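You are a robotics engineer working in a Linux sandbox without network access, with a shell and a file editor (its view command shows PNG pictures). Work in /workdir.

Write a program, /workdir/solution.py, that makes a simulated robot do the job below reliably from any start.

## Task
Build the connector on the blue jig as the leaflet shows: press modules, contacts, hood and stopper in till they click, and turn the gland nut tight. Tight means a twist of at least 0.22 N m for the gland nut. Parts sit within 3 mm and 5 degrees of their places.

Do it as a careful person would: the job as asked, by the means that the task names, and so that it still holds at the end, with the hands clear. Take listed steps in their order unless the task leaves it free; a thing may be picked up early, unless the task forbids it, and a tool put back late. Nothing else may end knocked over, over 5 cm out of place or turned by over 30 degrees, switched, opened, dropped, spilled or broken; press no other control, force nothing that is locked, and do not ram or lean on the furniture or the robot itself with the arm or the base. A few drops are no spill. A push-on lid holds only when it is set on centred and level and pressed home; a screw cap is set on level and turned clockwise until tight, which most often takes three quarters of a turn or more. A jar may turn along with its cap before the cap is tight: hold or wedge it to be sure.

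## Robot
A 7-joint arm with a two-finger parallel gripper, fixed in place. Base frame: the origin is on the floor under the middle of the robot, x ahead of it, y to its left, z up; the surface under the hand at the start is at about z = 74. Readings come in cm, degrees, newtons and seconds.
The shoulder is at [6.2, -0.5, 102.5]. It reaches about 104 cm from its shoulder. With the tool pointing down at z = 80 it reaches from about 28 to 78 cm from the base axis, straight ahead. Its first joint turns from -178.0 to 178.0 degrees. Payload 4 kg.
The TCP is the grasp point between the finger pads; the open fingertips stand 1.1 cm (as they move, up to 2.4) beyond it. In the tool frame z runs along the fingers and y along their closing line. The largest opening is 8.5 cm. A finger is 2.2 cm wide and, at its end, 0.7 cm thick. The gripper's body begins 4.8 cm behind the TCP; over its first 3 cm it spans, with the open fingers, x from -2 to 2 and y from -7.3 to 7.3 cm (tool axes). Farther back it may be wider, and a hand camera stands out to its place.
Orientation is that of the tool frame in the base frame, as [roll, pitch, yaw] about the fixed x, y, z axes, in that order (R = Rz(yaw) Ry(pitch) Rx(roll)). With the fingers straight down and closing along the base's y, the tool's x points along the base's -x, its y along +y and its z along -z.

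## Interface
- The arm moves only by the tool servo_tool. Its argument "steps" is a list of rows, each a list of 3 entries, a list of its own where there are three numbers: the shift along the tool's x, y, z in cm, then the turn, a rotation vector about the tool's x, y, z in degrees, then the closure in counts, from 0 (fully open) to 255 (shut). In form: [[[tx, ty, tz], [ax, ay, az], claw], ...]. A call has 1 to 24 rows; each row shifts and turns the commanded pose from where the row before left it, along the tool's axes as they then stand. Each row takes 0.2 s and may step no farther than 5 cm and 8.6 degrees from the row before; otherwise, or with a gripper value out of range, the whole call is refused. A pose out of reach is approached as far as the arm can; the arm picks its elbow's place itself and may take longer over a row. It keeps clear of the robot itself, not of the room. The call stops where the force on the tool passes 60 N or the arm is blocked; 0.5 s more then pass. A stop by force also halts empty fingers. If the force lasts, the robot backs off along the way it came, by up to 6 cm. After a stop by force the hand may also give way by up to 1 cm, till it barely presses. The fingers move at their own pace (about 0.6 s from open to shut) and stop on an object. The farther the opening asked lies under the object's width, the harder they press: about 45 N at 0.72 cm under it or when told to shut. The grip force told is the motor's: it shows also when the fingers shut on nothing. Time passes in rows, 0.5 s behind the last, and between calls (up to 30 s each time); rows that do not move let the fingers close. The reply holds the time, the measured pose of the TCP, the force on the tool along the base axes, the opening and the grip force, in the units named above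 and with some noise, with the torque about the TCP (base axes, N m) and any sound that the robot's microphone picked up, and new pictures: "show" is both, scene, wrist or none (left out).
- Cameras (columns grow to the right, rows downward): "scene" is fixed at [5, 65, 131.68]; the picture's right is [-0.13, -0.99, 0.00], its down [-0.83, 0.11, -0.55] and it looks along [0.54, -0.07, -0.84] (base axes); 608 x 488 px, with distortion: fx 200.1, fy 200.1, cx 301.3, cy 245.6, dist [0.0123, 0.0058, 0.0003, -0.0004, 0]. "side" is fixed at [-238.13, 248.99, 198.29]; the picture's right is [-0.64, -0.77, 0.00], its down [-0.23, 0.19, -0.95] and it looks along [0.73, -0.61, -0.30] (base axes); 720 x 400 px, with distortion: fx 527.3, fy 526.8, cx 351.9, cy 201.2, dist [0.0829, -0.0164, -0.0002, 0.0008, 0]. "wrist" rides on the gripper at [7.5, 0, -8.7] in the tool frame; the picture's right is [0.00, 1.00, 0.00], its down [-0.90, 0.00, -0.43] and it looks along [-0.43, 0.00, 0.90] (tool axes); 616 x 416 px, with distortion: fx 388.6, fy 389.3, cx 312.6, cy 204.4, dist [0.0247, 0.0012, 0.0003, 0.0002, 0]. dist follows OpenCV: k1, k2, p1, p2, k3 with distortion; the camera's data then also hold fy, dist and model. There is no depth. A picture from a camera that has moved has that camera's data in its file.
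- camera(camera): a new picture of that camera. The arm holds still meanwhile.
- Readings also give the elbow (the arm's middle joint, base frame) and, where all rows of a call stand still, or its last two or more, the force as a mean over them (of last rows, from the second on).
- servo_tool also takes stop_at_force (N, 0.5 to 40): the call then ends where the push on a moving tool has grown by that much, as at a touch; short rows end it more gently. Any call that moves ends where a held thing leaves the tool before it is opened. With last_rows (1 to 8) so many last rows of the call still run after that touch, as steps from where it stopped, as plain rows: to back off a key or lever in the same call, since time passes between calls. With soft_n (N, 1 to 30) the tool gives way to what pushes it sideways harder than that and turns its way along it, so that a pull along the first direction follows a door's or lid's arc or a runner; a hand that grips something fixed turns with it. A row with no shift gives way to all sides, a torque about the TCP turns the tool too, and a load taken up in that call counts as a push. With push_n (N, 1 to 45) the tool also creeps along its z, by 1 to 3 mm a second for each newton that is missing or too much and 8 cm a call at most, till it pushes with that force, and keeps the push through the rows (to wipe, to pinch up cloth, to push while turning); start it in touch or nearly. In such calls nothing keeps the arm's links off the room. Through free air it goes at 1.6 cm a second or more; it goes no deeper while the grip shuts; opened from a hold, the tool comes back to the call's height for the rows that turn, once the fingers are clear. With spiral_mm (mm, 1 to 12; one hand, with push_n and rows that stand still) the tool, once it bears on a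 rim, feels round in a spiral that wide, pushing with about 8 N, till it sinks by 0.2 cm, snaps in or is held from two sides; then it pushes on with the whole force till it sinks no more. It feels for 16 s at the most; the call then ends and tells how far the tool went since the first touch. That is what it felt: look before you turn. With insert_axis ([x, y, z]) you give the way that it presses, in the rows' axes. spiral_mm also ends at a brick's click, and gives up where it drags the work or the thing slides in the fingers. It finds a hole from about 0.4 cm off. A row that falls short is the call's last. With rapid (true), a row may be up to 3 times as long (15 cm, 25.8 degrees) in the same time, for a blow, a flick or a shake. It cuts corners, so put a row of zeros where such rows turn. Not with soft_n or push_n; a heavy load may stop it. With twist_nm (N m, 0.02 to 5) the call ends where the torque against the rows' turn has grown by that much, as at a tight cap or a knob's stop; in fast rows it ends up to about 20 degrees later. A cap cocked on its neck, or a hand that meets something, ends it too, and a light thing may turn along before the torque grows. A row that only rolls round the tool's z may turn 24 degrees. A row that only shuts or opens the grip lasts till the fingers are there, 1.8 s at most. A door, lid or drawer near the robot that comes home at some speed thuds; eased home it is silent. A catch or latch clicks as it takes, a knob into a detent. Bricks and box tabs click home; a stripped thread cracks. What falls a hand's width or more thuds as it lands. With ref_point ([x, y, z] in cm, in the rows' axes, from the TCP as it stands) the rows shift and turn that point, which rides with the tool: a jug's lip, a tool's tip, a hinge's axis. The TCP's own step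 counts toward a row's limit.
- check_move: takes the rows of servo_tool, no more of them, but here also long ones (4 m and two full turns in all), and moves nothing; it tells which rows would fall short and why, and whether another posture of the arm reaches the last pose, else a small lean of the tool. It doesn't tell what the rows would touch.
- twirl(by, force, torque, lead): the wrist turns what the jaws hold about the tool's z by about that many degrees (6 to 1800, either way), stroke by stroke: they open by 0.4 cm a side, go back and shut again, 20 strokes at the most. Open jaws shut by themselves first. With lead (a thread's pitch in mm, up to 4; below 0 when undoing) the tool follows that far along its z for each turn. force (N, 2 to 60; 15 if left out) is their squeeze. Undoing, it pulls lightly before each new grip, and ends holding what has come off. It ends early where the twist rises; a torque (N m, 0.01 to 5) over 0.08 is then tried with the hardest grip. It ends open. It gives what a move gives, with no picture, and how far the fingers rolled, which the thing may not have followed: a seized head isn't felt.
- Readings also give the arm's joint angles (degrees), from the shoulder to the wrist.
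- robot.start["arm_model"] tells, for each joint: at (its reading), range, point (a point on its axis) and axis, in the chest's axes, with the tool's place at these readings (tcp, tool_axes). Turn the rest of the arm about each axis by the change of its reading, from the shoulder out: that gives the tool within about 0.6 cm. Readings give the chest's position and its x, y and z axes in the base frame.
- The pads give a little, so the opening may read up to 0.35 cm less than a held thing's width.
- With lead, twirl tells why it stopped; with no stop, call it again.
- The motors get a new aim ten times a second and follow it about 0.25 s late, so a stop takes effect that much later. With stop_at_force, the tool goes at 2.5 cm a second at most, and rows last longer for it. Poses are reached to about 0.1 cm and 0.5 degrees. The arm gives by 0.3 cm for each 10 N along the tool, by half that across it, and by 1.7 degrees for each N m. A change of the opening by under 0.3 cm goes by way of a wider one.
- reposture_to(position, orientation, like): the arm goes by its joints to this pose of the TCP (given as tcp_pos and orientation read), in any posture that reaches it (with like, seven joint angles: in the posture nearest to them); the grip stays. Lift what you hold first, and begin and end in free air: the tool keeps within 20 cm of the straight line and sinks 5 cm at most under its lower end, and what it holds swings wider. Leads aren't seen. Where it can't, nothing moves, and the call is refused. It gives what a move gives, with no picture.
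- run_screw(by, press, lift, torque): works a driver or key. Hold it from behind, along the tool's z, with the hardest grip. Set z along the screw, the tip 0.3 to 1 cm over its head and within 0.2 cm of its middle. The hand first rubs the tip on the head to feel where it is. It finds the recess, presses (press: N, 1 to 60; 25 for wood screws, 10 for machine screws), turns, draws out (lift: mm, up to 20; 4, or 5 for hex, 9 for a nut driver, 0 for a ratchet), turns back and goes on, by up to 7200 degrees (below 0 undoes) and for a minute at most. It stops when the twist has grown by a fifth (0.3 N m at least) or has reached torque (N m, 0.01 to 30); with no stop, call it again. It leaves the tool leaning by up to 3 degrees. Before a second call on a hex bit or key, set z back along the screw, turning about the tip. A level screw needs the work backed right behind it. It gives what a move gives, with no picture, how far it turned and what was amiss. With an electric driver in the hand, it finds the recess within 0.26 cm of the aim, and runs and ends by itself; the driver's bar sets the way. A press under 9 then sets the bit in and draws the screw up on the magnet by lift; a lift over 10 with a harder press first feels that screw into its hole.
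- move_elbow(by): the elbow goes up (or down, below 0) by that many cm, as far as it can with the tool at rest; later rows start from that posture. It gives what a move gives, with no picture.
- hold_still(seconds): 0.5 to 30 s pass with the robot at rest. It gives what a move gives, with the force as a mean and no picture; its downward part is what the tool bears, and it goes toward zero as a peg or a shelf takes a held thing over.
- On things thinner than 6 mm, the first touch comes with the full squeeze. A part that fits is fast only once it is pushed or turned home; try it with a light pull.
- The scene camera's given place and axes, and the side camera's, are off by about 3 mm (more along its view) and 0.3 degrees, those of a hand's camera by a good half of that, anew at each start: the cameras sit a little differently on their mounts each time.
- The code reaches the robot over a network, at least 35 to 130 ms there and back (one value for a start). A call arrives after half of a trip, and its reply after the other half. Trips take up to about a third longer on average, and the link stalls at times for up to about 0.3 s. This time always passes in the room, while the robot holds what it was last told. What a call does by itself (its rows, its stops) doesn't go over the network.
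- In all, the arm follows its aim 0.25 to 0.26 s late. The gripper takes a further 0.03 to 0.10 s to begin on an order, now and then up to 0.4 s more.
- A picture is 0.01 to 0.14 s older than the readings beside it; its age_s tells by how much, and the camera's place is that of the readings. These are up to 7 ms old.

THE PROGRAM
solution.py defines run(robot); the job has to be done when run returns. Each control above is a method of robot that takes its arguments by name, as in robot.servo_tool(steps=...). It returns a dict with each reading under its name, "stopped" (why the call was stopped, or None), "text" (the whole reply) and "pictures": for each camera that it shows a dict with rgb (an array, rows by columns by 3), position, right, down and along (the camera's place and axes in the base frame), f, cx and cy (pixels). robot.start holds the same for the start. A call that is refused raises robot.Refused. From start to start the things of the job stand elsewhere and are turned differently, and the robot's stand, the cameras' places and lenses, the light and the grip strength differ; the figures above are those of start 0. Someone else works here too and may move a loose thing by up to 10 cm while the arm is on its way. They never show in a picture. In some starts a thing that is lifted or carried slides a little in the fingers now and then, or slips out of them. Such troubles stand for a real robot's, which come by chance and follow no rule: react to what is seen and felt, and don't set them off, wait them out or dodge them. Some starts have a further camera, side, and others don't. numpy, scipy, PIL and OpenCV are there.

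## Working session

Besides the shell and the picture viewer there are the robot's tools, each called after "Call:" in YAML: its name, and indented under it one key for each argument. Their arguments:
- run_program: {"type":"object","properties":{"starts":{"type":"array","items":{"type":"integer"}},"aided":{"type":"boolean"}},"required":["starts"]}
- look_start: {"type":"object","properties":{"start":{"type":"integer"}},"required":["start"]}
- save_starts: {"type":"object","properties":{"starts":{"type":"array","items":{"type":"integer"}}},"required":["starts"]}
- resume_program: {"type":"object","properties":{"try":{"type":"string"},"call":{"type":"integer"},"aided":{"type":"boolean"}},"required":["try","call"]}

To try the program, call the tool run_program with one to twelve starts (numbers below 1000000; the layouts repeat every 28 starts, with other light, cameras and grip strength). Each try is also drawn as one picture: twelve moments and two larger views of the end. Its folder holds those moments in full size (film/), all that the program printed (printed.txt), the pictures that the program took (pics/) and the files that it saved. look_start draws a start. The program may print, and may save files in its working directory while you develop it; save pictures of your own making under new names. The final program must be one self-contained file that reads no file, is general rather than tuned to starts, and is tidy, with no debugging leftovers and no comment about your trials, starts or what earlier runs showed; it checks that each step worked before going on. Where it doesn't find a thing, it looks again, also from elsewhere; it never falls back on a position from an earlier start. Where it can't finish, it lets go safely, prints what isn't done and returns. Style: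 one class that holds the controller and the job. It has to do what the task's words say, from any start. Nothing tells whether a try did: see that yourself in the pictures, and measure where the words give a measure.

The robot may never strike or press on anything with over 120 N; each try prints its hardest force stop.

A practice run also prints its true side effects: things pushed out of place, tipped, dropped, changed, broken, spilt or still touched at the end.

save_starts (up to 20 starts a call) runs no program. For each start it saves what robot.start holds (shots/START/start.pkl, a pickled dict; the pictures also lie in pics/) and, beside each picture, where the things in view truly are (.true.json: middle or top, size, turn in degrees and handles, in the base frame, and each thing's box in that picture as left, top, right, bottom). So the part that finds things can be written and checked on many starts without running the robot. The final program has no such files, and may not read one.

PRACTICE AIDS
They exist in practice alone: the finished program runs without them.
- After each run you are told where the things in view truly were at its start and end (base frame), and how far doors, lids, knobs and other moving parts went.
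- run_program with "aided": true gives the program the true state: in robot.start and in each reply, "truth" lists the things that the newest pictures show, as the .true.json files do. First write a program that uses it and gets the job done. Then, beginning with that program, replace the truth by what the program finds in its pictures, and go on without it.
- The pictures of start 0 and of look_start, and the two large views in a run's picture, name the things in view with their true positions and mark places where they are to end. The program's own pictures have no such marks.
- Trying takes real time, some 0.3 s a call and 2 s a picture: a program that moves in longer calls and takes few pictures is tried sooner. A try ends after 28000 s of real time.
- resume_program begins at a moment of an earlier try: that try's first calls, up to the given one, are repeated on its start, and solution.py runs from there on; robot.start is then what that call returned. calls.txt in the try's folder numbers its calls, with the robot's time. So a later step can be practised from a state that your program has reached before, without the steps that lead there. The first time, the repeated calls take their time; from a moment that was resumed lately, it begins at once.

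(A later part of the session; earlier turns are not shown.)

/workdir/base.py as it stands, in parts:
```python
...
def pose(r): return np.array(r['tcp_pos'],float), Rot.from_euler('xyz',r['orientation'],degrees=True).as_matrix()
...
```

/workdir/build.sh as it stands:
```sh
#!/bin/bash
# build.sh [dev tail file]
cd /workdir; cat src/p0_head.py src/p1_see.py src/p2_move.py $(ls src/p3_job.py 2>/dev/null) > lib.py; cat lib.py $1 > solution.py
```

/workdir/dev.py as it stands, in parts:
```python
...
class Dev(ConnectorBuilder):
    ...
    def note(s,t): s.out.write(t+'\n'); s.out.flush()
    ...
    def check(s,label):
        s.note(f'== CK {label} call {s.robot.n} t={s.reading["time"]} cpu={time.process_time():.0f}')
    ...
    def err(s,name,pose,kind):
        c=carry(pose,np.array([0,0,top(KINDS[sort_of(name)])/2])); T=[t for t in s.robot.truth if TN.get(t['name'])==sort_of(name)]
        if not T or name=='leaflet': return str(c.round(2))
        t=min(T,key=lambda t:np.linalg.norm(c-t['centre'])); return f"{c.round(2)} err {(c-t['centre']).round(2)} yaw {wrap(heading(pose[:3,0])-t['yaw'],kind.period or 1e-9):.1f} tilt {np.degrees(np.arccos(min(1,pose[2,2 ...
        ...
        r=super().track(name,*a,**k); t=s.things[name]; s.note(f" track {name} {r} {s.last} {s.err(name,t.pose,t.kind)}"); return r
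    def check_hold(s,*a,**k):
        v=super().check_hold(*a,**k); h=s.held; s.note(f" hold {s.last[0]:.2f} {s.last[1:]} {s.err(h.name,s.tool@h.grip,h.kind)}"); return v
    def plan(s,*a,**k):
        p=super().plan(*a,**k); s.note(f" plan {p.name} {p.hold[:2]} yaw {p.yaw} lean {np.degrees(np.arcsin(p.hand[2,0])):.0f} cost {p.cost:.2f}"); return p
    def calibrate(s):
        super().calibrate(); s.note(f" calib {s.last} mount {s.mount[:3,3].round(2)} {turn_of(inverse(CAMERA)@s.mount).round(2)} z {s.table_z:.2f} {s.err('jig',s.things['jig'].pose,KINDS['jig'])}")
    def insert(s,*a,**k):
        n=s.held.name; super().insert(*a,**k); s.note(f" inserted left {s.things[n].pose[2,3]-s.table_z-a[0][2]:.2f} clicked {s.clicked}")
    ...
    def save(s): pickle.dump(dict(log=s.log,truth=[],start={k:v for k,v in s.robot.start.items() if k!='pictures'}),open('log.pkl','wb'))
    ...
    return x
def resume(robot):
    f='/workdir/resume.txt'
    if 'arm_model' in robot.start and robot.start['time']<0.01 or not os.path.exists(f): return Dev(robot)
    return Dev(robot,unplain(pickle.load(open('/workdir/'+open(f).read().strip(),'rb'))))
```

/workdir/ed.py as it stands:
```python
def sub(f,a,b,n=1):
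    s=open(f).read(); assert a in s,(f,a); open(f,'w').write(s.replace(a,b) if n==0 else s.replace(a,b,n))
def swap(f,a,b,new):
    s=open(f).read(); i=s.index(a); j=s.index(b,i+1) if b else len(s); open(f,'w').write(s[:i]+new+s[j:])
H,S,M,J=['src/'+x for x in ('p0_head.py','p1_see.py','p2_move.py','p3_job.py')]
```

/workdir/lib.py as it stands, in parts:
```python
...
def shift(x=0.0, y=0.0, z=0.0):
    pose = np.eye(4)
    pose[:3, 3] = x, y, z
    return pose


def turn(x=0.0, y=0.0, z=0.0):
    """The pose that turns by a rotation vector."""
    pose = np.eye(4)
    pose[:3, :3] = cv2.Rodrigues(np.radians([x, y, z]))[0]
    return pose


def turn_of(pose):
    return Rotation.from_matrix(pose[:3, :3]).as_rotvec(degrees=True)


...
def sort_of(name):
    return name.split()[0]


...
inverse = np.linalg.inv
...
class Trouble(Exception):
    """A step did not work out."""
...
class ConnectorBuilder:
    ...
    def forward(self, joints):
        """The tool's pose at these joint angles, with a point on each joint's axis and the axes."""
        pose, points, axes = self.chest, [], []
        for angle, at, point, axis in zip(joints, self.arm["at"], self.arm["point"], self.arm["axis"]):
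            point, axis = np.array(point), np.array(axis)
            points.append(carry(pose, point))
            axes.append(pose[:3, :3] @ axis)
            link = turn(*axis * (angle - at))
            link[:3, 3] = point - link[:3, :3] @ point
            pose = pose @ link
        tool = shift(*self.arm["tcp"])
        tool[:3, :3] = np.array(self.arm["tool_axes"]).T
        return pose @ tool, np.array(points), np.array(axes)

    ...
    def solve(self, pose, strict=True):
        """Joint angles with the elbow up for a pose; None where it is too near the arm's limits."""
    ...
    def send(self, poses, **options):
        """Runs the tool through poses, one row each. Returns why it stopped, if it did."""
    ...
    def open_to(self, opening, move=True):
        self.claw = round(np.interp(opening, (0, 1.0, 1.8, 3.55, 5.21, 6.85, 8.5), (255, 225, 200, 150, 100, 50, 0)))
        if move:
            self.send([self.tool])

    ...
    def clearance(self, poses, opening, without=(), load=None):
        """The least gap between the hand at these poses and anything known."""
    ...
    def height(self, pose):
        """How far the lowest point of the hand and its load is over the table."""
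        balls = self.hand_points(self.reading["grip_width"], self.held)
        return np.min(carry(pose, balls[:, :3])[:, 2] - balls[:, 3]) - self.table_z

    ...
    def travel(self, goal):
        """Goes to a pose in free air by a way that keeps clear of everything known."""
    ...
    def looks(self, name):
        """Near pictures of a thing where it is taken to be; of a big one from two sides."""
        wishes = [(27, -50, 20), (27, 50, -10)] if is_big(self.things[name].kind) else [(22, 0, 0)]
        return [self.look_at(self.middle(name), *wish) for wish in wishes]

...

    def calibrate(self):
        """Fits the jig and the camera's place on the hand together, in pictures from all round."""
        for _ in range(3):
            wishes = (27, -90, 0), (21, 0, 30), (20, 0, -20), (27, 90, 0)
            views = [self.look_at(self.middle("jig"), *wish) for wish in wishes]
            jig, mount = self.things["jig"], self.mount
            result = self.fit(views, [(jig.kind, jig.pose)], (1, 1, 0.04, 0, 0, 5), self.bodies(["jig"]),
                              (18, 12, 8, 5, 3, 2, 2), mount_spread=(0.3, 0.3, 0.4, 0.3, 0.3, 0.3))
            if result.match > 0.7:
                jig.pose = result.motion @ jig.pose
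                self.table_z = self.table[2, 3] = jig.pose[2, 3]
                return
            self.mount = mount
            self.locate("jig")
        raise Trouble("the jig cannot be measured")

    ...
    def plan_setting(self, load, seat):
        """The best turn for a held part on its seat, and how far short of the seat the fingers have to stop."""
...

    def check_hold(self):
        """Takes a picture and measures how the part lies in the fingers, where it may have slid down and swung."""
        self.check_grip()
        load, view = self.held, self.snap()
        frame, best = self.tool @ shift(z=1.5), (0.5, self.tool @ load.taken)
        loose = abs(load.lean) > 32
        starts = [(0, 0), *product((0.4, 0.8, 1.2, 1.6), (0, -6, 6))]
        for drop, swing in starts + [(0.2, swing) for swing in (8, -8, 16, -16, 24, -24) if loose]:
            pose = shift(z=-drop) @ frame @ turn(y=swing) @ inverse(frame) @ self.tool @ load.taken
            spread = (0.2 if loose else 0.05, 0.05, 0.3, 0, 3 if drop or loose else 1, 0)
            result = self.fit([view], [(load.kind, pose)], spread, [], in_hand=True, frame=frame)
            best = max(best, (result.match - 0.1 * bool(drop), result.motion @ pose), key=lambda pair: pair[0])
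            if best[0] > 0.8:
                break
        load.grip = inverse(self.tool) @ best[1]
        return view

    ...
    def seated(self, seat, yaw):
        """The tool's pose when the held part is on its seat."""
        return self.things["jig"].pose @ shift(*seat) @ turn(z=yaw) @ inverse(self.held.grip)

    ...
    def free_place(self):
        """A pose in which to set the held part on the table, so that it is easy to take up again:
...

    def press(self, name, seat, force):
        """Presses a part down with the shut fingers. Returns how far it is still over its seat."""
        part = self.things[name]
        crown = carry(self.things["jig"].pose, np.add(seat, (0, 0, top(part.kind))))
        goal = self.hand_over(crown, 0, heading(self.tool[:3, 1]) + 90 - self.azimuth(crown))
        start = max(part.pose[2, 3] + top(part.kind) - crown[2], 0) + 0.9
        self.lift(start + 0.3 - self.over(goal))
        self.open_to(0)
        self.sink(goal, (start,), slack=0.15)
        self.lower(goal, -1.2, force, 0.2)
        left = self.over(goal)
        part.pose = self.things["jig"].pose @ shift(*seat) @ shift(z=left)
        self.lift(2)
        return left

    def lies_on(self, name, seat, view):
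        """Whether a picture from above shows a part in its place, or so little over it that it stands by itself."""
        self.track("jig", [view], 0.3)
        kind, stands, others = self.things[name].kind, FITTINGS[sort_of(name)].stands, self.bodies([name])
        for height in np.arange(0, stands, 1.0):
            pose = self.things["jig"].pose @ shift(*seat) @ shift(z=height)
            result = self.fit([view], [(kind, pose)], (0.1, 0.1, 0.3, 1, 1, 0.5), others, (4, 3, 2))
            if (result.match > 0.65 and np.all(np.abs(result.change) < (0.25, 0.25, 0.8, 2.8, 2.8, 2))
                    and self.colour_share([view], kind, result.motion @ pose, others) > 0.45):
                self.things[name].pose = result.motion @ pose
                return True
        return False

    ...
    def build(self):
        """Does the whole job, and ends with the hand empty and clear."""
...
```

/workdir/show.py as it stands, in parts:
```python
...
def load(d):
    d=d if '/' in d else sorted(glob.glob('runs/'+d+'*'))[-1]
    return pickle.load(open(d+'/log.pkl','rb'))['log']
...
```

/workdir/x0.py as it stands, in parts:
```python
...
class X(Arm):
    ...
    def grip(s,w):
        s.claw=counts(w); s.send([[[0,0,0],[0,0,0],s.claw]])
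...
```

```bash
cd /workdir && cat > e7.py <<'E'
exec(open('ed.py').read())
sub(J,'result.match > 0.65 and np.all','result.match > 0.6 and np.all')
D='dev.py'
swap(D,"    def check_hold(s","    def calibrate",'''    def check_hold(s,*a,**k):
        v=super().check_hold(*a,**k); h=s.held; d=inverse(h.taken)@h.grip; s.note(f" hold {s.last} moved {(h.grip-h.taken)[:3,3].round(2)} {turn_of(h.grip@inverse(h.taken))[1]:.1f} {s.err(h.name,s.tool@h.grip,h.kind)}"); return v
    def plan(s,*a,**k):
        t=time.process_time(); p=super().plan(*a,**k); s.note(f" plan {p.name} {p.hold[:2]} yaw {p.yaw} lean {p.lean} roll {p.roll} slant {np.degrees(np.arccos(-(s.things[p.name].pose@p.approach)[2,2]-1e-9)):.0f} cost {p.cost:.2f} cpu {time.process_time()-t:.0f}"); return p
    def put_down(s):
        n=s.held.name; super().put_down(); t=s.things[n]; s.note(f" put down {n} {s.err(n,t.pose,t.kind)}")
''')
swap(D,"    def lies_on(s","    def press(",'''    def lies_on(s,name,*a):
        r=super().lies_on(name,*a); t=s.things[name]; s.note(f" lies_on {r} {s.last} {s.err(name,t.pose,t.kind)}"); return r
    def back_off(s,put_down):
        import sys; s.note(f" TROUBLE {sys.exc_info()[1]}"); super().back_off(put_down)
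    def do_step(s,sort,seat):
        s.tag=sort; s.check(sort); super().do_step(sort,seat)
''')
swap(D,"def resume(robot)",None,'')
import pickle,glob
T={tuple(round(x,1) for x in pickle.load(open(f,'rb'))['joint angles']):int(f.split('/')[1]) for f in glob.glob('shots/*/start.pkl')}
print(len(T))
open('dev_id.py','w').write(f'''STARTS={T!r}
def start_no(robot): return min(STARTS.items(),key=lambda kv:np.abs(np.subtract(kv[0],robot.start['joint angles'])).sum())[1]
''')
E
python e7.py; cat > dev_a.py <<'E'
def run(robot):
    d=Dev(robot)
    try:
        d.build(); d.check('end'); d.tag='end'; d.looks('jig')
    except Exception:
        traceback.print_exc(limit=-3)
    finally: d.save()
E
cat > dev_d.py <<'E'
class Drop(Dev):
    def steps(s,order):
        S=super().steps(order); return [S[k] for k in s.subset]
    def drop(s,mode,seat):
        s.note(f' INJECT {mode}')
        if mode[0]=='hover':
            st=s.plan_setting(s.held,seat); s.travel(s.things['jig'].pose@shift(*mode[1:])@inverse(s.things['jig'].pose)@s.seated(seat,st.yaw))
        if mode[0]=='tilt':
            base=s.free_place()
            for yaw in (0,45,-45,90,-90,135,-135,180):
                p=base@turn(z=yaw)@turn(*mode[1:]); p=shift(z=0.8-s.height(p))@p
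                if s.solve(p) is not None and s.clearance([shift(z=3)@p],s.held.hold.width+3,load=s.held)>2.5: break
            else: s.note(' no tilt pose'); p=shift(z=6)@base
            s.travel(p)
        s.open_to(min(8.5,s.held.hold.width+2.5)); s.send([s.tool]*3); s.reading['grip_width']=0.0
        raise Trouble('injected drop')
    def bring(s,seat):
        q=s.inject.get(sort_of(s.held.name),[])
        if q:
            m=q.pop(0)
            if m: s.drop(m,seat)
        return super().bring(seat)
def run(robot):
    d=Drop(robot); d.subset,d.inject=PLAN[start_no(robot)]; print(d.subset,d.inject)
    try:
        d.build(); d.check('end'); d.tag='end'; d.looks('jig')
    except Exception:
        traceback.print_exc(limit=-3)
    finally: d.save()
E
cat > dev_p.py <<'E'
PLAN={0:([0],{'housing':[('tilt',70,0,0)]}),
 1:([0],{'housing':[('tilt',-70,0,0)]}),
 8:([0,2],{'housing':[('hover',0,3,7)],'orange':[('tilt',0,50,0)]}),
 12:([0,2],{'orange':[('tilt',55,0,0)]}),
 14:([0,2],{'orange':[('hover',1,2.5,7)]}),
 16:([0,2,6],{'contact':[('tilt',0,30,0)]}),
 17:([0,2,6],{'contact':[('here',)]}),
 19:([0,2,6],{'contact':[('hover',0,2,6)]}),
 20:([0,2,6],{'contact':[('hover',2,7,8)]}),
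 21:([0,2,6],{'orange':[('hover',0,0,5.7)],'contact':[('hover',0,0,4.7)]}),
 6:([0,1,2,3],{}),
 13:([0,1,2,3],{}),
}
E
./build.sh "dev.py dev_id.py dev_p.py dev_d.py"; python -c "import ast;ast.parse(open('solution.py').read())"; python -m pyflakes lib.py 2>&1 | head
```

```text
30
python3.13: No module named pyflakes
```

Call:
run_program:
  starts: [0,1,8,12,14,16,17,19,20,21,6,13]
  aided: true

```text
start 0: the program ran to its end; ended at 162 s after 56 calls; force stops 0; side effects: none; picture: runs/029_start0/film.png
truly, at the start (base frame, cm): connector jig middle [26.9, 32.9, 75.4], turned 102.0 degrees; connector housing middle [67.9, 18.7, 78.1], turned -35.0 degrees; housing gasket middle [62.9, 11.7, 76.5], turned -35.0 degrees; rubber grommet middle [6.6, 64.7, 78.0], turned -43.0 degrees; orange module middle [17.7, 61.3, 79.0], turned -43.0 degrees; power contact middle [-0.6, 57.1, 76.7], turned -43.0 degrees; power contact middle [3.0, 60.9, 76.7], turned -43.0 degrees; white module middle [10.2, 68.5, 79.0], turned -43.0 degrees; power contact middle [3.2, 53.6, 76.7], turned -43.0 degrees; power contact middle [6.8, 57.4, 76.7], turned -43.0 degrees; blue module middle [21.5, 57.8, 79.0], turned -43.0 degrees; power contact middle [7.0, 50.0, 76.7], turned -43.0 degrees; power contact middle [10.6, 53.8, 76.7], turned -43.0 degrees; green module middle [13.9, 64.9, 79.0], turned -43.0 degrees; power contact middle [10.8, 46.4, 76.7], turned -43.0 degrees; power contact middle [14.4, 50.2, 76.7], turned -43.0 degrees
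truly, at the end (base frame, cm): connector jig middle [26.9, 32.9, 75.4], turned 102.0 degrees; connector housing middle [27.0, 32.9, 77.3], turned 102.0 degrees; housing gasket middle [62.9, 11.7, 76.5], turned -35.0 degrees; rubber grommet middle [6.6, 64.7, 78.0], turned -43.0 degrees; orange module middle [17.7, 61.3, 79.0], turned -43.0 degrees; power contact middle [-0.6, 57.1, 76.7], turned -43.0 degrees; power contact middle [3.0, 60.9, 76.7], turned -43.0 degrees; white module middle [10.2, 68.5, 79.0], turned -43.0 degrees; power contact middle [3.2, 53.6, 76.7], turned -43.0 degrees; power contact middle [6.8, 57.4, 76.7], turned -43.0 degrees; blue module middle [21.5, 57.8, 79.0], turned -43.0 degrees; power contact middle [7.0, 50.0, 76.7], turned -43.0 degrees; power contact middle [10.6, 53.8, 76.7], turned -43.0 degrees; green module middle [13.9, 64.9, 79.0], turned -43.0 degrees; power contact middle [10.8, 46.4, 76.7], turned -43.0 degrees; power contact middle [14.4, 50.2, 76.7], turned -43.0 degrees
[0] {'housing': [('tilt', 70, 0, 0)]}
Trouble: no place to put the housing down
The connector is built.

start 1: the program ran to its end; ended at 158 s after 56 calls; force stops 0; side effects: none; picture: runs/029_start1/film.png
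truly, at the start (base frame, cm): connector jig middle [25.8, 29.8, 75.4], turned -22.0 degrees; connector housing middle [60.7, 1.2, 78.1], turned -43.0 degrees; housing gasket middle [54.9, -5.1, 76.5], turned -43.0 degrees; rubber grommet middle [9.1, 59.0, 78.0], turned -45.0 degrees; orange module middle [18.3, 48.3, 79.0], turned 12.0 degrees; power contact middle [5.4, 55.3, 76.7], turned -45.0 degrees; white module middle [12.7, 62.6, 79.0], turned -45.0 degrees; power contact middle [5.4, 47.9, 76.7], turned -45.0 degrees; power contact middle [9.1, 51.6, 76.7], turned -45.0 degrees; blue module middle [20.9, 55.8, 79.0], turned -135.0 degrees; power contact middle [9.1, 44.3, 76.7], turned -45.0 degrees; power contact middle [12.7, 47.9, 76.7], turned -45.0 degrees; green module middle [16.4, 59.0, 79.0], turned -45.0 degrees; power contact middle [12.7, 40.6, 76.7], turned -45.0 degrees; power contact middle [16.4, 44.3, 76.7], turned -45.0 degrees; connector hood middle [66.6, 7.5, 80.2], turned -43.0 degrees
truly, at the end (base frame, cm): connector jig middle [25.8, 29.8, 75.4], turned -22.0 degrees; connector housing middle [25.8, 29.7, 77.3], turned -22.0 degrees; housing gasket middle [54.9, -5.1, 76.5], turned -43.0 degrees; orange module middle [18.3, 48.3, 79.0], turned 12.0 degrees; white module middle [12.7, 62.6, 79.0], turned -45.0 degrees; blue module middle [20.9, 55.8, 79.0], turned -135.0 degrees; green module middle [16.4, 59.0, 79.0], turned -45.0 degrees; connector hood middle [66.6, 7.5, 80.2], turned -43.0 degrees; gland nut middle [14.6, 53.5, 78.0], turned -45.0 degrees; connector leaflet middle [46.2, 39.0, 87.3], turned -44.0 degrees; connector parts block middle [12.7, 51.6, 75.6], turned -45.0 degrees; connector shell rest middle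 [60.7, 1.2, 75.1], turned -43.0 degrees
[0] {'housing': [('tilt', -70, 0, 0)]}
Trouble: no place to put the housing down
The connector is built.

start 8: the program ran to its end; ended at 454 s after 182 calls; force stops 0; side effects: cn housing is still touched; picture: runs/029_start8/film.png
truly, at the start (base frame, cm): connector jig middle [45.5, 24.7, 75.4], turned -147.0 degrees; connector housing middle [66.4, 7.7, 78.1], turned -38.0 degrees; housing gasket middle [61.1, 1.0, 76.5], turned -38.0 degrees; orange module middle [24.6, 61.6, 79.0], turned -43.0 degrees; white module middle [17.0, 68.7, 79.0], turned -43.0 degrees; blue module middle [25.9, 55.8, 79.0], turned -140.0 degrees; green module middle [20.8, 65.1, 79.0], turned -43.0 degrees; connector hood middle [75.7, 20.2, 78.0], turned -46.0 degrees; gland nut middle [19.1, 59.6, 78.0], turned -43.0 degrees; gland stopper middle [27.9, 38.5, 75.3], turned 35.0 degrees; connector leaflet middle [54.4, 47.3, 87.3], turned -45.0 degrees; connector parts block middle [17.3, 57.7, 75.6], turned -43.0 degrees; connector shell rest middle [66.4, 7.7, 75.1], turned -38.0 degrees
truly, at the end (base frame, cm): connector jig middle [45.5, 24.7, 75.4], turned -147.0 degrees; connector housing middle [47.8, 22.5, 90.1], turned -91.0 degrees; housing gasket middle [61.1, 1.0, 76.5], turned -38.0 degrees; orange module middle [24.6, 61.6, 79.0], turned -43.0 degrees; white module middle [17.0, 68.7, 79.0], turned -43.0 degrees; blue module middle [25.9, 55.8, 79.0], turned -140.0 degrees; green module middle [20.8, 65.1, 79.0], turned -43.0 degrees; connector hood middle [75.7, 20.2, 78.0], turned -46.0 degrees; gland nut middle [19.1, 59.6, 78.0], turned -43.0 degrees; connector leaflet middle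 [54.4, 47.3, 87.3], turned -45.0 degrees; connector shell rest middle [66.4, 7.7, 75.1], turned -38.0 degrees
[0, 2] {'housing': [('hover', 0, 3, 7)], 'orange': [('tilt', 0, 50, 0)]}
Trouble: injected drop
Trouble: the assembly cannot be measured
Trouble: the assembly cannot be measured
Trouble: no way to set the housing
Trouble: no place to put the housing down
Trouble: no place to put the housing down
Giving up: the housing could not be fitted. Not fitted: housing, orange

start 12: the program ran to its end; ended at 280 s after 102 calls; force stops 0; side effects: none; picture: runs/029_start12/film.png
truly, at the start (base frame, cm): connector jig middle [39.1, 36.5, 75.4], turned 122.0 degrees; connector housing middle [59.1, 19.3, 78.1], turned -42.0 degrees; housing gasket middle [53.3, 12.9, 76.5], turned -42.0 degrees; rubber grommet middle [5.9, 73.6, 78.0], turned -36.0 degrees; orange module middle [17.3, 65.4, 79.0], turned 42.0 degrees; power contact middle [-0.2, 65.1, 76.7], turned -36.0 degrees; power contact middle [2.8, 69.4, 76.7], turned -36.0 degrees; white module middle [8.9, 77.8, 79.0], turned -36.0 degrees; power contact middle [4.0, 62.1, 76.7], turned -36.0 degrees; power contact middle [7.1, 66.3, 76.7], turned -36.0 degrees; blue module middle [21.6, 68.7, 79.0], turned -36.0 degrees; power contact middle [8.3, 59.1, 76.7], turned -36.0 degrees; power contact middle [11.3, 63.3, 76.7], turned -36.0 degrees; green module middle [13.1, 74.8, 79.0], turned -36.0 degrees; connector hood middle [64.8, 25.7, 80.2], turned -42.0 degrees; gland nut middle [12.2, 69.1, 78.0], turned -36.0 degrees
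truly, at the end (base frame, cm): connector jig middle [39.1, 36.6, 75.4], turned 122.0 degrees; connector housing middle [39.1, 36.6, 77.3], turned 122.0 degrees; housing gasket middle [53.3, 12.9, 76.5], turned -42.0 degrees; rubber grommet middle [5.9, 73.6, 78.0], turned -36.0 degrees; orange module middle [41.6, 32.6, 78.3], turned 123.0 degrees; power contact middle [-0.2, 65.1, 76.7], turned -36.0 degrees; power contact middle [2.8, 69.4, 76.7], turned -36.0 degrees; white module middle [8.9, 77.8, 79.0], turned -36.0 degrees; power contact middle [4.0, 62.1, 76.7], turned -36.0 degrees; power contact middle [7.1, 66.3, 76.7], turned -36.0 degrees; blue module middle [21.6, 68.7, 79.0], turned -36.0 degrees; power contact middle [8.3, 59.1, 76.7], turned -36.0 degrees; power contact middle [11.3, 63.3, 76.7], turned -36.0 degrees; green module middle [13.1, 74.8, 79.0], turned -36.0 degrees; connector hood middle [64.8, 25.6, 80.2], turned -42.0 degrees; gland nut middle [12.2, 69.1, 78.0], turned -36.0 degrees
[0, 2] {'orange': [('tilt', 55, 0, 0)]}
Trouble: injected drop
The connector is built.

start 14: the program ran to its end; ended at 635 s after 204 calls; force stops 0; side effects: none; picture: runs/029_start14/film.png
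truly, at the start (base frame, cm): connector jig middle [39.0, 7.7, 75.4], turned -119.0 degrees; connector housing middle [44.4, -35.3, 78.1], turned -97.0 degrees; housing gasket middle [35.9, -34.2, 76.5], turned -97.0 degrees; orange module middle [48.0, 31.8, 79.0], turned -89.0 degrees; white module middle [47.8, 42.2, 79.0], turned -89.0 degrees; blue module middle [48.1, 26.6, 79.0], turned -89.0 degrees; green module middle [47.9, 37.0, 79.0], turned -89.0 degrees; power contact middle [37.7, 26.5, 76.7], turned -89.0 degrees; connector hood middle [61.8, -36.1, 78.7], turned 41.0 degrees; gland nut middle [42.7, 34.4, 78.0], turned -89.0 degrees; connector leaflet middle [61.1, 0.0, 87.3], turned -88.0 degrees
truly, at the end (base frame, cm): connector jig middle [39.0, 7.7, 75.4], turned -119.0 degrees; connector housing middle [39.0, 7.7, 77.3], turned -119.0 degrees; housing gasket middle [35.9, -34.2, 76.5], turned -97.0 degrees; orange module middle [41.3, 11.8, 78.3], turned -120.0 degrees; white module middle [47.8, 42.2, 79.0], turned -89.0 degrees; blue module middle [48.1, 26.6, 79.0], turned -89.0 degrees; green module middle [47.9, 37.0, 79.0], turned -89.0 degrees; connector hood middle [61.8, -36.1, 78.7], turned 41.0 degrees; gland nut middle [42.7, 34.4, 78.0], turned -89.0 degrees; connector leaflet middle [61.2, 0.0, 87.3], turned -88.0 degrees; connector parts block middle [40.1, 34.3, 75.6], turned -89.0 degrees; connector shell rest middle [44.4, -35.3, 75.1], turned -97.0 degrees
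[0, 2] {'orange': [('hover', 1, 2.5, 7)]}
Trouble: injected drop
Trouble: no way to set the orange
The connector is built.

start 16: the program ran to its end; ended at 281 s after 102 calls; force stops 0; side effects: none; picture: runs/029_start16/film.png
truly, at the start (base frame, cm): connector jig middle [40.2, 20.1, 75.4], turned -69.0 degrees; connector housing middle [63.7, 6.1, 78.1], turned -35.0 degrees; housing gasket middle [58.7, -0.9, 76.5], turned -35.0 degrees; rubber grommet middle [12.1, 66.3, 78.0], turned -41.0 degrees; orange module middle [23.4, 63.5, 79.0], turned -41.0 degrees; power contact middle [5.4, 58.4, 76.7], turned -41.0 degrees; power contact middle [8.8, 62.4, 76.7], turned -41.0 degrees; white module middle [15.5, 70.3, 79.0], turned -41.0 degrees; power contact middle [9.3, 55.1, 76.7], turned -41.0 degrees; power contact middle [12.7, 59.0, 76.7], turned -41.0 degrees; blue module middle [27.4, 60.1, 79.0], turned -41.0 degrees; power contact middle [13.3, 51.7, 76.7], turned -41.0 degrees; power contact middle [16.7, 55.6, 76.7], turned -41.0 degrees; green module middle [19.5, 66.9, 79.0], turned -41.0 degrees; connector hood middle [79.1, 13.5, 78.6], turned -83.0 degrees; gland nut middle [18.1, 61.3, 78.0], turned -41.0 degrees
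truly, at the end (base frame, cm): connector jig middle [40.2, 20.1, 75.4], turned -69.0 degrees; connector housing middle [40.3, 20.2, 77.3], turned -69.0 degrees; housing gasket middle [58.7, -0.9, 76.5], turned -35.0 degrees; rubber grommet middle [12.1, 66.3, 78.0], turned -41.0 degrees; orange module middle [38.6, 24.6, 78.3], turned -69.0 degrees; power contact middle [5.4, 58.4, 76.7], turned -41.0 degrees; power contact middle [8.8, 62.4, 76.7], turned -41.0 degrees; white module middle [15.5, 70.3, 79.0], turned -41.0 degrees; power contact middle [9.3, 55.1, 76.7], turned -41.0 degrees; power contact middle [12.7, 59.0, 76.7], turned -41.0 degrees; blue module middle [27.4, 60.1, 79.0], turned -41.0 degrees; power contact middle [13.3, 51.7, 76.7], turned -41.0 degrees; power contact middle [4.4, 40.6, 74.5], turned -49.0 degrees; green module middle [19.5, 66.9, 79.0], turned -41.0 degrees; power contact middle [20.6, 52.2, 76.7], turned -41.0 degrees; connector hood middle [79.1, 13.5, 78.6], turned -83.0 degrees
[0, 2, 6] {'contact': [('tilt', 0, 30, 0)]}
Trouble: stopped on the way: stopped in row 22: the held thing left the tool; the commanded pose is now the measured one
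Giving up: 47.345562623829125 is not a number from -40 to 40. Not fitted: contact

start 17: the program ran to its end; ended at 339 s after 116 calls; force stops 0; side effects: none; picture: runs/029_start17/film.png
truly, at the start (base frame, cm): connector jig middle [26.4, 26.9, 75.4], turned 113.0 degrees; connector housing middle [65.4, 10.3, 78.1], turned -42.0 degrees; housing gasket middle [59.6, 3.8, 76.5], turned -42.0 degrees; rubber grommet middle [6.8, 58.5, 78.0], turned -43.0 degrees; orange module middle [18.0, 55.3, 79.0], turned -43.0 degrees; power contact middle [-0.3, 50.8, 76.7], turned -43.0 degrees; power contact middle [3.3, 54.7, 76.7], turned -43.0 degrees; white module middle [10.3, 62.3, 79.0], turned -43.0 degrees; power contact middle [3.6, 47.3, 76.7], turned -43.0 degrees; power contact middle [7.1, 51.1, 76.7], turned -43.0 degrees; blue module middle [21.8, 51.7, 79.0], turned -43.0 degrees; power contact middle [7.4, 43.8, 76.7], turned -43.0 degrees; power contact middle [10.9, 47.6, 76.7], turned -43.0 degrees; green module middle [14.1, 58.8, 79.0], turned -43.0 degrees; power contact middle [11.2, 40.3, 76.7], turned -43.0 degrees; power contact middle [14.8, 44.1, 76.7], turned -43.0 degrees
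truly, at the end (base frame, cm): connector jig middle [26.8, 26.6, 75.4], turned 112.0 degrees; connector housing middle [26.8, 26.6, 77.3], turned 112.0 degrees; housing gasket middle [59.6, 3.8, 76.5], turned -42.0 degrees; rubber grommet middle [6.8, 58.5, 78.0], turned -43.0 degrees; orange module middle [28.6, 22.3, 78.3], turned -68.0 degrees; power contact middle [-0.3, 50.8, 76.7], turned -43.0 degrees; power contact middle [3.3, 54.6, 76.7], turned -43.0 degrees; white module middle [10.3, 62.3, 79.0], turned -43.0 degrees; power contact middle [3.6, 47.3, 76.7], turned -43.0 degrees; power contact middle [7.1, 51.1, 76.7], turned -43.0 degrees; blue module middle [21.8, 51.7, 79.0], turned -43.0 degrees; power contact middle [7.4, 43.8, 76.7], turned -43.0 degrees; power contact middle [29.4, 22.6, 80.6], turned -123.0 degrees; green module middle [14.1, 58.8, 79.0], turned -43.0 degrees; power contact middle [11.2, 40.3, 76.7], turned -43.0 degrees; power contact middle [14.7, 44.1, 76.7], turned -43.0 degrees
[0, 2, 6] {'contact': [('here',)]}
Trouble: injected drop
The connector is built.

start 19: the program ran to its end; ended at 788 s after 244 calls; force stops 0; side effects: none; picture: runs/029_start19/film.png
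truly, at the start (base frame, cm): connector jig middle [39.3, 7.3, 75.4], turned 161.0 degrees; connector housing middle [49.4, -29.1, 78.1], turned -81.0 degrees; housing gasket middle [40.9, -30.4, 76.5], turned -81.0 degrees; rubber grommet middle [47.7, 45.8, 78.0], turned -92.0 degrees; orange module middle [52.4, 35.2, 79.0], turned -92.0 degrees; power contact middle [37.3, 46.2, 76.7], turned -92.0 degrees; power contact middle [42.5, 46.0, 76.7], turned -92.0 degrees; white module middle [52.9, 45.6, 79.0], turned -92.0 degrees; power contact middle [37.1, 41.0, 76.7], turned -92.0 degrees; power contact middle [42.3, 40.8, 76.7], turned -92.0 degrees; blue module middle [52.2, 30.0, 79.0], turned -92.0 degrees; power contact middle [36.9, 35.8, 76.7], turned -92.0 degrees; power contact middle [42.1, 35.6, 76.7], turned -92.0 degrees; green module middle [52.7, 40.4, 79.0], turned -92.0 degrees; power contact middle [36.7, 30.6, 76.7], turned -92.0 degrees; power contact middle [41.9, 30.4, 76.7], turned -92.0 degrees
truly, at the end (base frame, cm): connector jig middle [39.3, 7.3, 75.4], turned 161.0 degrees; connector housing middle [39.3, 7.3, 77.3], turned 161.0 degrees; housing gasket middle [40.9, -30.4, 76.5], turned -81.0 degrees; rubber grommet middle [47.7, 45.8, 78.0], turned -92.0 degrees; orange module middle [43.8, 5.7, 78.3], turned 161.0 degrees; power contact middle [37.3, 46.2, 76.7], turned -92.0 degrees; power contact middle [42.5, 46.0, 76.7], turned -92.0 degrees; white module middle [52.9, 45.6, 79.0], turned -92.0 degrees; power contact middle [37.1, 41.0, 76.7], turned -92.0 degrees; power contact middle [42.3, 40.8, 76.7], turned -92.0 degrees; blue module middle [52.3, 30.0, 79.0], turned -92.0 degrees; power contact middle [36.9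, 35.8, 76.7], turned -92.0 degrees; power contact middle [44.7, 5.3, 81.1], turned -66.0 degrees; green module middle [52.7, 40.4, 79.0], turned -92.0 degrees; power contact middle [36.7, 30.6, 76.7], turned -92.0 degrees; power contact middle [41.9, 30.4, 76.7], turned -92.0 degrees
[0, 2, 6] {'contact': [('hover', 0, 2, 6)]}
Trouble: injected drop
Trouble: the contact 6 is not to be found
Trouble: the contact 6 is not to be found
Trouble: the contact 6 is not to be found
Trouble: no way to hold the contact 6
Trouble: no way to hold the contact 6
Giving up: the contact could not be fitted. Not fitted: contact

start 20: the program ran to its end; ended at 725 s after 241 calls; force stops 0; side effects: none; picture: runs/029_start20/film.png
truly, at the start (base frame, cm): connector jig middle [22.5, 28.8, 75.4], turned 134.0 degrees; connector housing middle [53.3, 11.9, 78.1], turned -48.0 degrees; housing gasket middle [46.9, 6.1, 76.5], turned -48.0 degrees; rubber grommet middle [3.4, 71.6, 78.0], turned -43.0 degrees; orange module middle [14.5, 68.3, 79.0], turned -43.0 degrees; power contact middle [-3.7, 64.0, 76.7], turned -43.0 degrees; power contact middle [-0.2, 67.8, 76.7], turned -43.0 degrees; white module middle [6.9, 75.4, 79.0], turned -43.0 degrees; power contact middle [0.1, 60.5, 76.7], turned -43.0 degrees; power contact middle [3.6, 64.3, 76.7], turned -43.0 degrees; blue module middle [15.3, 60.3, 79.0], turned 42.0 degrees; power contact middle [3.9, 56.9, 76.7], turned -43.0 degrees; power contact middle [7.4, 60.7, 76.7], turned -43.0 degrees; green module middle [10.7, 71.8, 79.0], turned -43.0 degrees; power contact middle [7.6, 53.4, 76.7], turned -43.0 degrees; power contact middle [11.2, 57.1, 76.7], turned -43.0 degrees
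truly, at the end (base frame, cm): connector jig middle [22.5, 28.8, 75.4], turned 134.0 degrees; connector housing middle [22.5, 28.8, 77.3], turned 134.0 degrees; housing gasket middle [46.9, 6.1, 76.5], turned -48.0 degrees; rubber grommet middle [3.4, 71.5, 78.0], turned -43.0 degrees; orange module middle [25.8, 25.5, 78.3], turned -46.0 degrees; power contact middle [-3.7, 64.0, 76.7], turned -43.0 degrees; power contact middle [-0.2, 67.8, 76.7], turned -43.0 degrees; white module middle [6.9, 75.3, 79.0], turned -43.0 degrees; power contact middle [0.1, 60.4, 76.7], turned -43.0 degrees; power contact middle [3.6, 64.2, 76.7], turned -43.0 degrees; blue module middle [15.3, 60.3, 79.0], turned 42.0 degrees; power contact middle [3.9, 56.8, 76.7], turned -43.0 degrees; power contact middle [20.0, 22.7, 76.2], turned -88.0 degrees; green module middle [10.7, 71.8, 79.0], turned -43.0 degrees; power contact middle [7.7, 53.3, 76.7], turned -43.0 degrees; power contact middle [11.2, 57.1, 76.7], turned -43.0 degrees
[0, 2, 6] {'contact': [('hover', 2, 7, 8)]}
Trouble: injected drop
Trouble: the contact 6 is not to be found
Trouble: the contact 6 is not to be found
Trouble: the contact 6 is not to be found
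Trouble: the contact 6 is not to be found
Trouble: the contact 6 is not to be found
Giving up: the contact could not be fitted. Not fitted: contact

start 21: the program ran to its end; ended at 1050 s after 293 calls; force stops 0; side effects: none; picture: runs/029_start21/film.png
truly, at the start (base frame, cm): connector jig middle [42.6, 8.6, 75.4], turned 179.0 degrees; connector housing middle [54.9, -30.2, 78.1], turned -97.0 degrees; housing gasket middle [46.4, -29.2, 76.5], turned -97.0 degrees; rubber grommet middle [53.3, 47.8, 78.0], turned -84.0 degrees; orange module middle [59.5, 38.0, 79.0], turned -84.0 degrees; power contact middle [42.9, 46.7, 76.7], turned -84.0 degrees; power contact middle [48.1, 47.2, 76.7], turned -84.0 degrees; white module middle [58.4, 48.3, 79.0], turned -84.0 degrees; power contact middle [43.5, 41.5, 76.7], turned -84.0 degrees; power contact middle [48.6, 42.1, 76.7], turned -84.0 degrees; blue module middle [56.5, 32.6, 79.0], turned -33.0 degrees; power contact middle [44.0, 36.3, 76.7], turned -84.0 degrees; power contact middle [49.2, 36.9, 76.7], turned -84.0 degrees; green module middle [59.0, 43.2, 79.0], turned -84.0 degrees; power contact middle [44.6, 31.2, 76.7], turned -84.0 degrees; power contact middle [49.7, 31.7, 76.7], turned -84.0 degrees
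truly, at the end (base frame, cm): connector jig middle [42.6, 8.6, 75.4], turned 179.0 degrees; connector housing middle [42.6, 8.6, 77.3], turned 179.0 degrees; housing gasket middle [46.4, -29.2, 76.5], turned -97.0 degrees; orange module middle [47.9, 7.9, 80.8], turned -163.0 degrees; white module middle [58.4, 48.3, 79.0], turned -84.0 degrees; blue module middle [56.5, 32.6, 79.0], turned -33.0 degrees; green module middle [59.0, 43.2, 79.0], turned -84.0 degrees; connector hood middle [63.5, -31.2, 80.2], turned -97.0 degrees; gland nut middle [53.2, 37.8, 78.0], turned -83.0 degrees; connector leaflet middle [65.9, 5.1, 87.3], turned -88.0 degrees; connector parts block middle [51.5, 39.8, 75.6], turned -84.0 degrees; connector shell rest middle [54.9, -30.2, 75.1], turned -97.0 degrees
truly, parts that move: door turns from 0 (shut) to 100 (open) degrees: 0 at the start, 0 to 0 on the way, 0 at the end
[0, 2, 6] {'orange': [('hover', 0, 0, 5.7)], 'contact': [('hover', 0, 0, 4.7)]}
Trouble: injected drop
Trouble: the orange is not to be found
Trouble: the orange is not to be found
Trouble: the orange is not to be found
Trouble: the orange is not to be found
Trouble: the orange is not to be found
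Giving up: the orange could not be fitted. Not fitted: orange, contact

start 6: the program ran to its end; ended at 273 s after 124 calls; force stops 0; side effects: cn gasket is still touched; picture: runs/029_start6/film.png
truly, at the start (base frame, cm): connector jig middle [37.3, 32.6, 75.4], turned -140.0 degrees; connector housing middle [49.9, 15.7, 75.9], turned 73.0 degrees; housing gasket middle [69.3, 3.7, 76.5], turned -38.0 degrees; orange module middle [27.6, 56.8, 79.0], turned -47.0 degrees; white module middle [20.5, 64.4, 79.0], turned -47.0 degrees; blue module middle [31.1, 53.0, 79.0], turned -47.0 degrees; green module middle [24.0, 60.6, 79.0], turned -47.0 degrees; connector hood middle [90.2, 14.9, 78.6], turned -97.0 degrees; gland nut middle [22.0, 55.1, 78.0], turned -47.0 degrees; connector shell rest middle [74.6, 10.5, 75.1], turned -38.0 degrees
truly, at the end (base frame, cm): connector jig middle [36.8, 31.8, 75.4], turned -141.0 degrees; connector housing middle [36.7, 31.8, 77.3], turned 39.0 degrees; housing gasket middle [39.3, 30.2, 90.2], turned 102.0 degrees; orange module middle [50.3, 24.8, 76.3], turned -151.0 degrees; white module middle [20.5, 64.4, 79.0], turned -47.0 degrees; blue module middle [31.1, 53.0, 79.0], turned -47.0 degrees; green module middle [24.0, 60.6, 79.0], turned -47.0 degrees; connector hood middle [90.2, 14.9, 78.6], turned -97.0 degrees; gland nut middle [22.0, 55.1, 78.0], turned -47.0 degrees; connector leaflet middle [57.9, 43.7, 87.3], turned -45.0 degrees; connector parts block middle [20.1, 53.3, 75.6], turned -47.0 degrees; connector shell rest middle [74.5, 10.5, 75.1], turned -38.0 degrees
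[0, 1, 2, 3] {}
The first module does not click: turning the housing round.
Trouble: no place to put the gasket down
Trouble: no place to put the gasket down
Trouble: no place to put the gasket down
Trouble: no place to put the gasket down
Trouble: no place to put the gasket down
Trouble: no place to put the gasket down
Giving up: the gasket could not be fitted. Not fitted: gasket, orange, white

start 13: the program ran to its end; ended at 266 s after 130 calls; force stops 0; side effects: cn gasket is still touched; picture: runs/029_start13/film.png
truly, at the start (base frame, cm): connector jig middle [29.4, 36.2, 75.4], turned 151.0 degrees; connector housing middle [46.8, 23.6, 75.9], turned 98.0 degrees; housing gasket middle [60.2, 1.1, 76.5], turned -48.0 degrees; orange module middle [24.7, 66.0, 79.0], turned -35.0 degrees; white module middle [16.1, 72.0, 79.0], turned -35.0 degrees; blue module middle [28.9, 63.1, 79.0], turned -35.0 degrees; connector hood middle [72.8, 12.8, 80.2], turned -48.0 degrees; gland nut middle [16.7, 63.8, 78.0], turned 38.0 degrees; connector shell rest middle [66.5, 6.9, 75.1], turned -48.0 degrees; connector leaflet middle [53.6, 45.7, 87.3], turned -45.0 degrees
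truly, at the end (base frame, cm): connector jig middle [29.4, 36.2, 75.4], turned 151.0 degrees; connector housing middle [29.4, 36.2, 77.3], turned -29.0 degrees; housing gasket middle [32.8, 35.3, 90.7], turned 114.0 degrees; orange module middle [45.6, 26.5, 76.3], turned -146.0 degrees; white module middle [16.1, 72.0, 79.0], turned -35.0 degrees; blue module middle [28.9, 63.1, 79.0], turned -35.0 degrees; connector hood middle [72.8, 12.7, 80.2], turned -48.0 degrees; gland nut middle [16.7, 63.8, 78.0], turned 38.0 degrees; connector leaflet middle [53.6, 45.7, 87.3], turned -45.0 degrees; connector parts block middle [18.1, 61.1, 75.6], turned -35.0 degrees
[0, 1, 2, 3] {}
The first module does not click: turning the housing round.
Trouble: no place to put the gasket down
Trouble: no place to put the gasket down
Trouble: no place to put the gasket down
Trouble: no place to put the gasket down
Trouble: no place to put the gasket down
Trouble: no place to put the gasket down
Giving up: the gasket could not be fitted. Not fitted: gasket, orange, white
```

```bash
cd /workdir; cat > tr.sh <<'E'
#!/bin/bash
# tr.sh run_start pattern [n]
grep -v '^  #' runs/$1/trace.txt | grep -v ' pic ' | sed -n "/$2/,\$p" | cut -c1-${4:-165} | head -${3:-40}
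E
chmod +x tr.sh; ./tr.sh 029_start12 INJECT; ./tr.sh 029_start14 INJECT; ./tr.sh 029_start17 INJECT; grep -A22 'track jig' runs/029_start17/trace.txt | tail -24 | cut -c1-200
```

```text
 INJECT ('tilt', 55, 0, 0)
 TROUBLE injected drop
== CK orange call 62 t=171.2 cpu=75
 find orange True 0.97 [19.06 50.72 76.28] err [-0.04  0.02 -0.02] yaw 0.1 tilt 0.0/0
 find orange True 0.96 [19.05 50.72 76.28] err [-0.05  0.02 -0.02] yaw -0.1 tilt 0.0/0
 plan orange (3.64, 2.2) yaw 0 lean 0 roll 0 slant 0 cost 0.42 cpu 0
 track orange True m0.90 s1.00 [-0.02 -0.01  0.    0.    0.   -0.02] [19.03 50.7  76.28] err [-0.07  0.   -0.02] yaw -0.1 tilt 0.0/0
 hold m0.98 s0.71 [ 0.02 -0.05 -0.    0.   -1.11  0.  ] moved [-0.04 -0.05 -0.  ] -1.1 [41.47 32.68 84.03] err [-0.03 -0.02 -0.07] yaw -0.0 tilt 1.2/0
 track jig True m0.87 s0.37 [-0.01 -0.07  0.    0.    0.    0.09] [39.06 36.49 75.38] err [-0.04 -0.01 -0.02] yaw 0.5 tilt 0.0/0
 inserted left 1.20 clicked False
 pressed left 0.05 clicked True
 TROUBLE None
== CK end call 96 t=266.9 cpu=104
 INJECT ('hover', 1, 2.5, 7)
 TROUBLE injected drop
== CK orange call 58 t=152.2 cpu=60
 track jig True m0.91 s0.73 [0.   0.07 0.   0.   0.   0.11] [38.96  7.76 75.39] err [-0.04  0.06 -0.01] yaw -0.1 tilt 0.0/0
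 lies_on False m0.57 s1.00 [-0.01 -0.08 -0.64  0.6  -0.06  0.04] [42.89  9.64 80.09] err [-4.61  2.84  3.79] yaw -39.0 tilt 0.2/180
 find orange True 0.59 [47.41  6.7  76.43] err [-0.09 -0.1   0.13] yaw 4.4 tilt 105.0/180
 find orange False 
 find orange False 
 find orange False 
 find orange False 
 find orange True 0.41 [47.95  7.03 75.81] err [ 0.45  0.23 -0.49] yaw 6.8 tilt 90.0/180
 find orange True 0.63 [47.64  6.94 76.17] err [ 0.14  0.14 -0.13] yaw 0.3 tilt 96.9/180
 plan orange (2.84, 2.6) yaw 90 lean -90 roll 0 slant 7 cost 26.83 cpu 1
 track orange True m0.78 s0.66 [ 0.09 -0.05  0.    0.    0.   -0.24] [47.73  6.9  76.17] err [ 0.23  0.1  -0.13] yaw 0.1 tilt 96.9/180
 hold m0.28 s0.32 [-0.07 -0.02 -0.09  0.    0.41  0.  ] moved [-0. -0.  0.] 0.0 [62.19 32.56 79.17] err [ 0.19 -0.24 -0.13] yaw 1.5 tilt 90.0/173
 put down orange [62.09 32.56 76.38] err [ 0.19 -0.24 -0.12] yaw 1.1 tilt 90.0/173
 find orange True 0.60 [61.84 32.94 76.23] err [-0.06  0.14 -0.27] yaw 0.7 tilt 1.2/173
 find orange True 0.51 [61.72 33.   76.4 ] err [-0.18  0.2  -0.1 ] yaw 2.5 tilt 73.7/173
 plan orange (2.84, 2.6) yaw 270 lean -63 roll 0 slant 11 cost 22.32 cpu 1
 track orange True m0.68 s0.66 [ 0.16 -0.23  0.    0.    0.   -0.61] [61.86 32.76 76.4 ] err [-0.04 -0.04 -0.1 ] yaw 1.9 tilt 73.7/173
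 hold m0.76 s0.51 [ 0.18 -0.05 -0.63  0.   10.88  0.  ] moved [-0.42 -0.04  0.24] -13.0 [65.21 31.27 79.43] err [-0.39  0.17  0.13] yaw 1.8 tilt 77.1/164
 put down orange [63.85 30.88 77.18] err [-0.25  0.28  1.38] yaw -1.0 tilt 0.2/90
 find orange True 0.80 [64.1  30.58 75.81] err [-0.   -0.02  0.01] yaw 0.0 tilt 90.0/90
 find orange True 0.77 [64.1  30.62 75.81] err [-0.    0.02  0.01] yaw 0.1 tilt 88.2/90
 plan orange (2.84, 2.6) yaw 270 lean -90 roll 0 slant 2 cost 25.70 cpu 1
 track orange True m1.00 s0.66 [-0.   -0.11  0.    0.    0.    0.3 ] [64.1  30.51 75.81] err [ 0.   -0.09  0.01] yaw 0.4 tilt 88.2/90
 hold m1.00 s0.40 [-0.07 -0.07  0.22  0.    3.48  0.  ] moved [-0.06 -0.07  0.  ] 3.5 [62.01 32.68 79.09] err [-0.09  0.18 -0.11] yaw -0.4 tilt 93.3/92
 put down orange [62.02 35.02 75.78] err [-0.08  0.32 -0.02] yaw -0.6 tilt 90.3/90
 TROUBLE no way to set the orange
== CK orange call 166 t=547.3 cpu=251
 find orange True 0.81 [62.07 34.74 75.81] err [-0.03  0.04  0.01] yaw -0.4 tilt 90.0/90
 find orange True 0.72 [62.04 34.77 75.81] err [-0.06  0.07  0.01] yaw -0.3 tilt 90.0/90
 plan orange (2.84, 2.6) yaw 270 lean -54 roll 0 slant 36 cost 10.26 cpu 0
 track orange True m0.83 s0.86 [ 0.05  0.05  0.    0.    0.   -0.14] [62.1  34.82 75.81] err [0.   0.12 0.01] yaw -0.5 tilt 90.0/90
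 hold m1.00 s0.54 [-0.   -0.04 -0.08  0.   -1.67  0.  ] moved [-0.08 -0.04  0.02] -1.7 [41.2  11.68 84.19] err [-0.1  -0.02  0.19] yaw -0.3 tilt 1.7/1
 track jig True m0.85 s0.19 [ 0.03 -0.05  0.    0.    0.   -0.66] [39.    7.71 75.39] err [-0.    0.01 -0.01] yaw -0.8 tilt 0.0/0
 inserted left 1.17 clicked False
 pressed left 0.02 clicked True
 TROUBLE None
== CK end call 199 t=622.4 cpu=268
 INJECT ('here',)
 TROUBLE injected drop
== CK contact call 81 t=213.2 cpu=68
 find contact 5 True 0.60 [10.92 47.64 76.71] err [0.02 0.04 0.01] yaw -0.0 tilt 0.0/1
 find contact 5 True 0.64 [10.93 47.61 76.71] err [0.03 0.01 0.01] yaw -0.0 tilt 0.0/1
 plan contact 5 (1.0, 2.45) yaw 45 lean 0 roll 0 slant 0 cost 0.14 cpu 0
 track contact 5 True m0.85 s0.61 [-0.01 -0.02  0.    0.    0.    0.  ] [10.92 47.59 76.71] err [ 0.02 -0.01  0.01] yaw -0.0 tilt 0.0/1
 hold m1.00 s0.39 [ 0.    0.   -0.08  0.   -0.09  0.  ] moved [-0.    0.   -0.08] -0.1 [29.61 22.72 85.24] err [0.01 0.02 0.04] yaw 0.0 tilt 0.1/1
 track jig True m0.84 s0.65 [ 0.04 -0.01  0.    0.    0.   -0.11] [26.84 26.61 75.41] err [0.04 0.01 0.01] yaw -0.2 tilt 0.0/0
 inserted left 0.07 clicked True
 TROUBLE None
== CK end call 112 t=329.8 cpu=119
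 pic 18 contact look_at<looks
  #68 servo 24  p[14.72, 49.74, 91.47] f[0.8, -0.1, 0.1] tq0.03 w8.53 j3 -63.0 j7 22.8   
  #69 servo 3  p[14.38, 51.91, 92.9] f[-0.1, 1.3, 0.6] tq-0.01 w8.53 j3 -70.3 j7 38.7   
  #70 move_ 0 {'by': 9.644271953847053} p[14.43, 51.95, 92.95] f[-0.9, 0.3, 0.4] tq0.0 w8.53 j3 -13.1 j7 73.0   
 pic 19 contact look_at<looks
 find block True 0.98 [10.77 51.29 75.36]
 plan contact 5 (1.0, 2.45) yaw 30 lean 0 roll 0 slant 0 cost 0.14 cpu 0
  #72 servo 12  p[10.91, 47.63, 83.82] f[0.0, 0.5, 0.1] tq0.02 w2.44 j3 11.6 j7 1.6   
 pic 20 contact hover<pick
--
 track jig True m0.84 s0.65 [ 0.04 -0.01  0.    0.    0.   -0.11] [26.84 26.61 75.41] err [0.04 0.01 0.01] yaw -0.2 tilt 0.0/0
  #107 servo 2  p[29.28, 22.59, 86.68] f[0.0, 0.5, 0.2] tq-0.01 w1.01 j3 17.9 j7 -12.3   
  #108 servo 1  p[29.34, 22.64, 85.92] f[-0.1, 0.3, 0.5] tq0.01 w1.01 j3 17.3 j7 -11.1   
  #109 servo 13 {'stop_at_force': 16} p[29.33, 22.55, 83.37] f[3.1, 0.7, 2.6] tq-0.02 w1.01 j3 15.6 j7 -9.2  snap 
  #110 servo 1  p[29.33, 22.55, 83.37] f[-0.4, 0.7, 0.0] tq0.01 w1.67 j3 15.6 j7 -9.2   
 inserted left 0.07 clicked True
  #111 servo 5  p[29.22, 22.58, 88.16] f[-0.3, -0.9, 0.0] tq-0.02 w1.67 j3 17.7 j7 -13.4   
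 TROUBLE None
  #112 servo 3  p[29.21, 22.68, 90.34] f[0.8, 0.0, 0.5] tq0.02 w1.67 j3 18.0 j7 -15.1   
== CK end call 112 t=329.8 cpu=119
  #113 servo 9  p[21.22, 25.06, 90.76] f[-0.5, 0.4, -1.3] tq0.02 w1.67 j3 36.7 j7 -125.6   
 pic 29 end look_at<looks
  #115 servo 23  p[30.23, 25.04, 91.5] f[-0.1, 0.1, 0.2] tq-0.01 w1.67 j3 0.0 j7 91.6   
 pic 30 end look_at<looks
```

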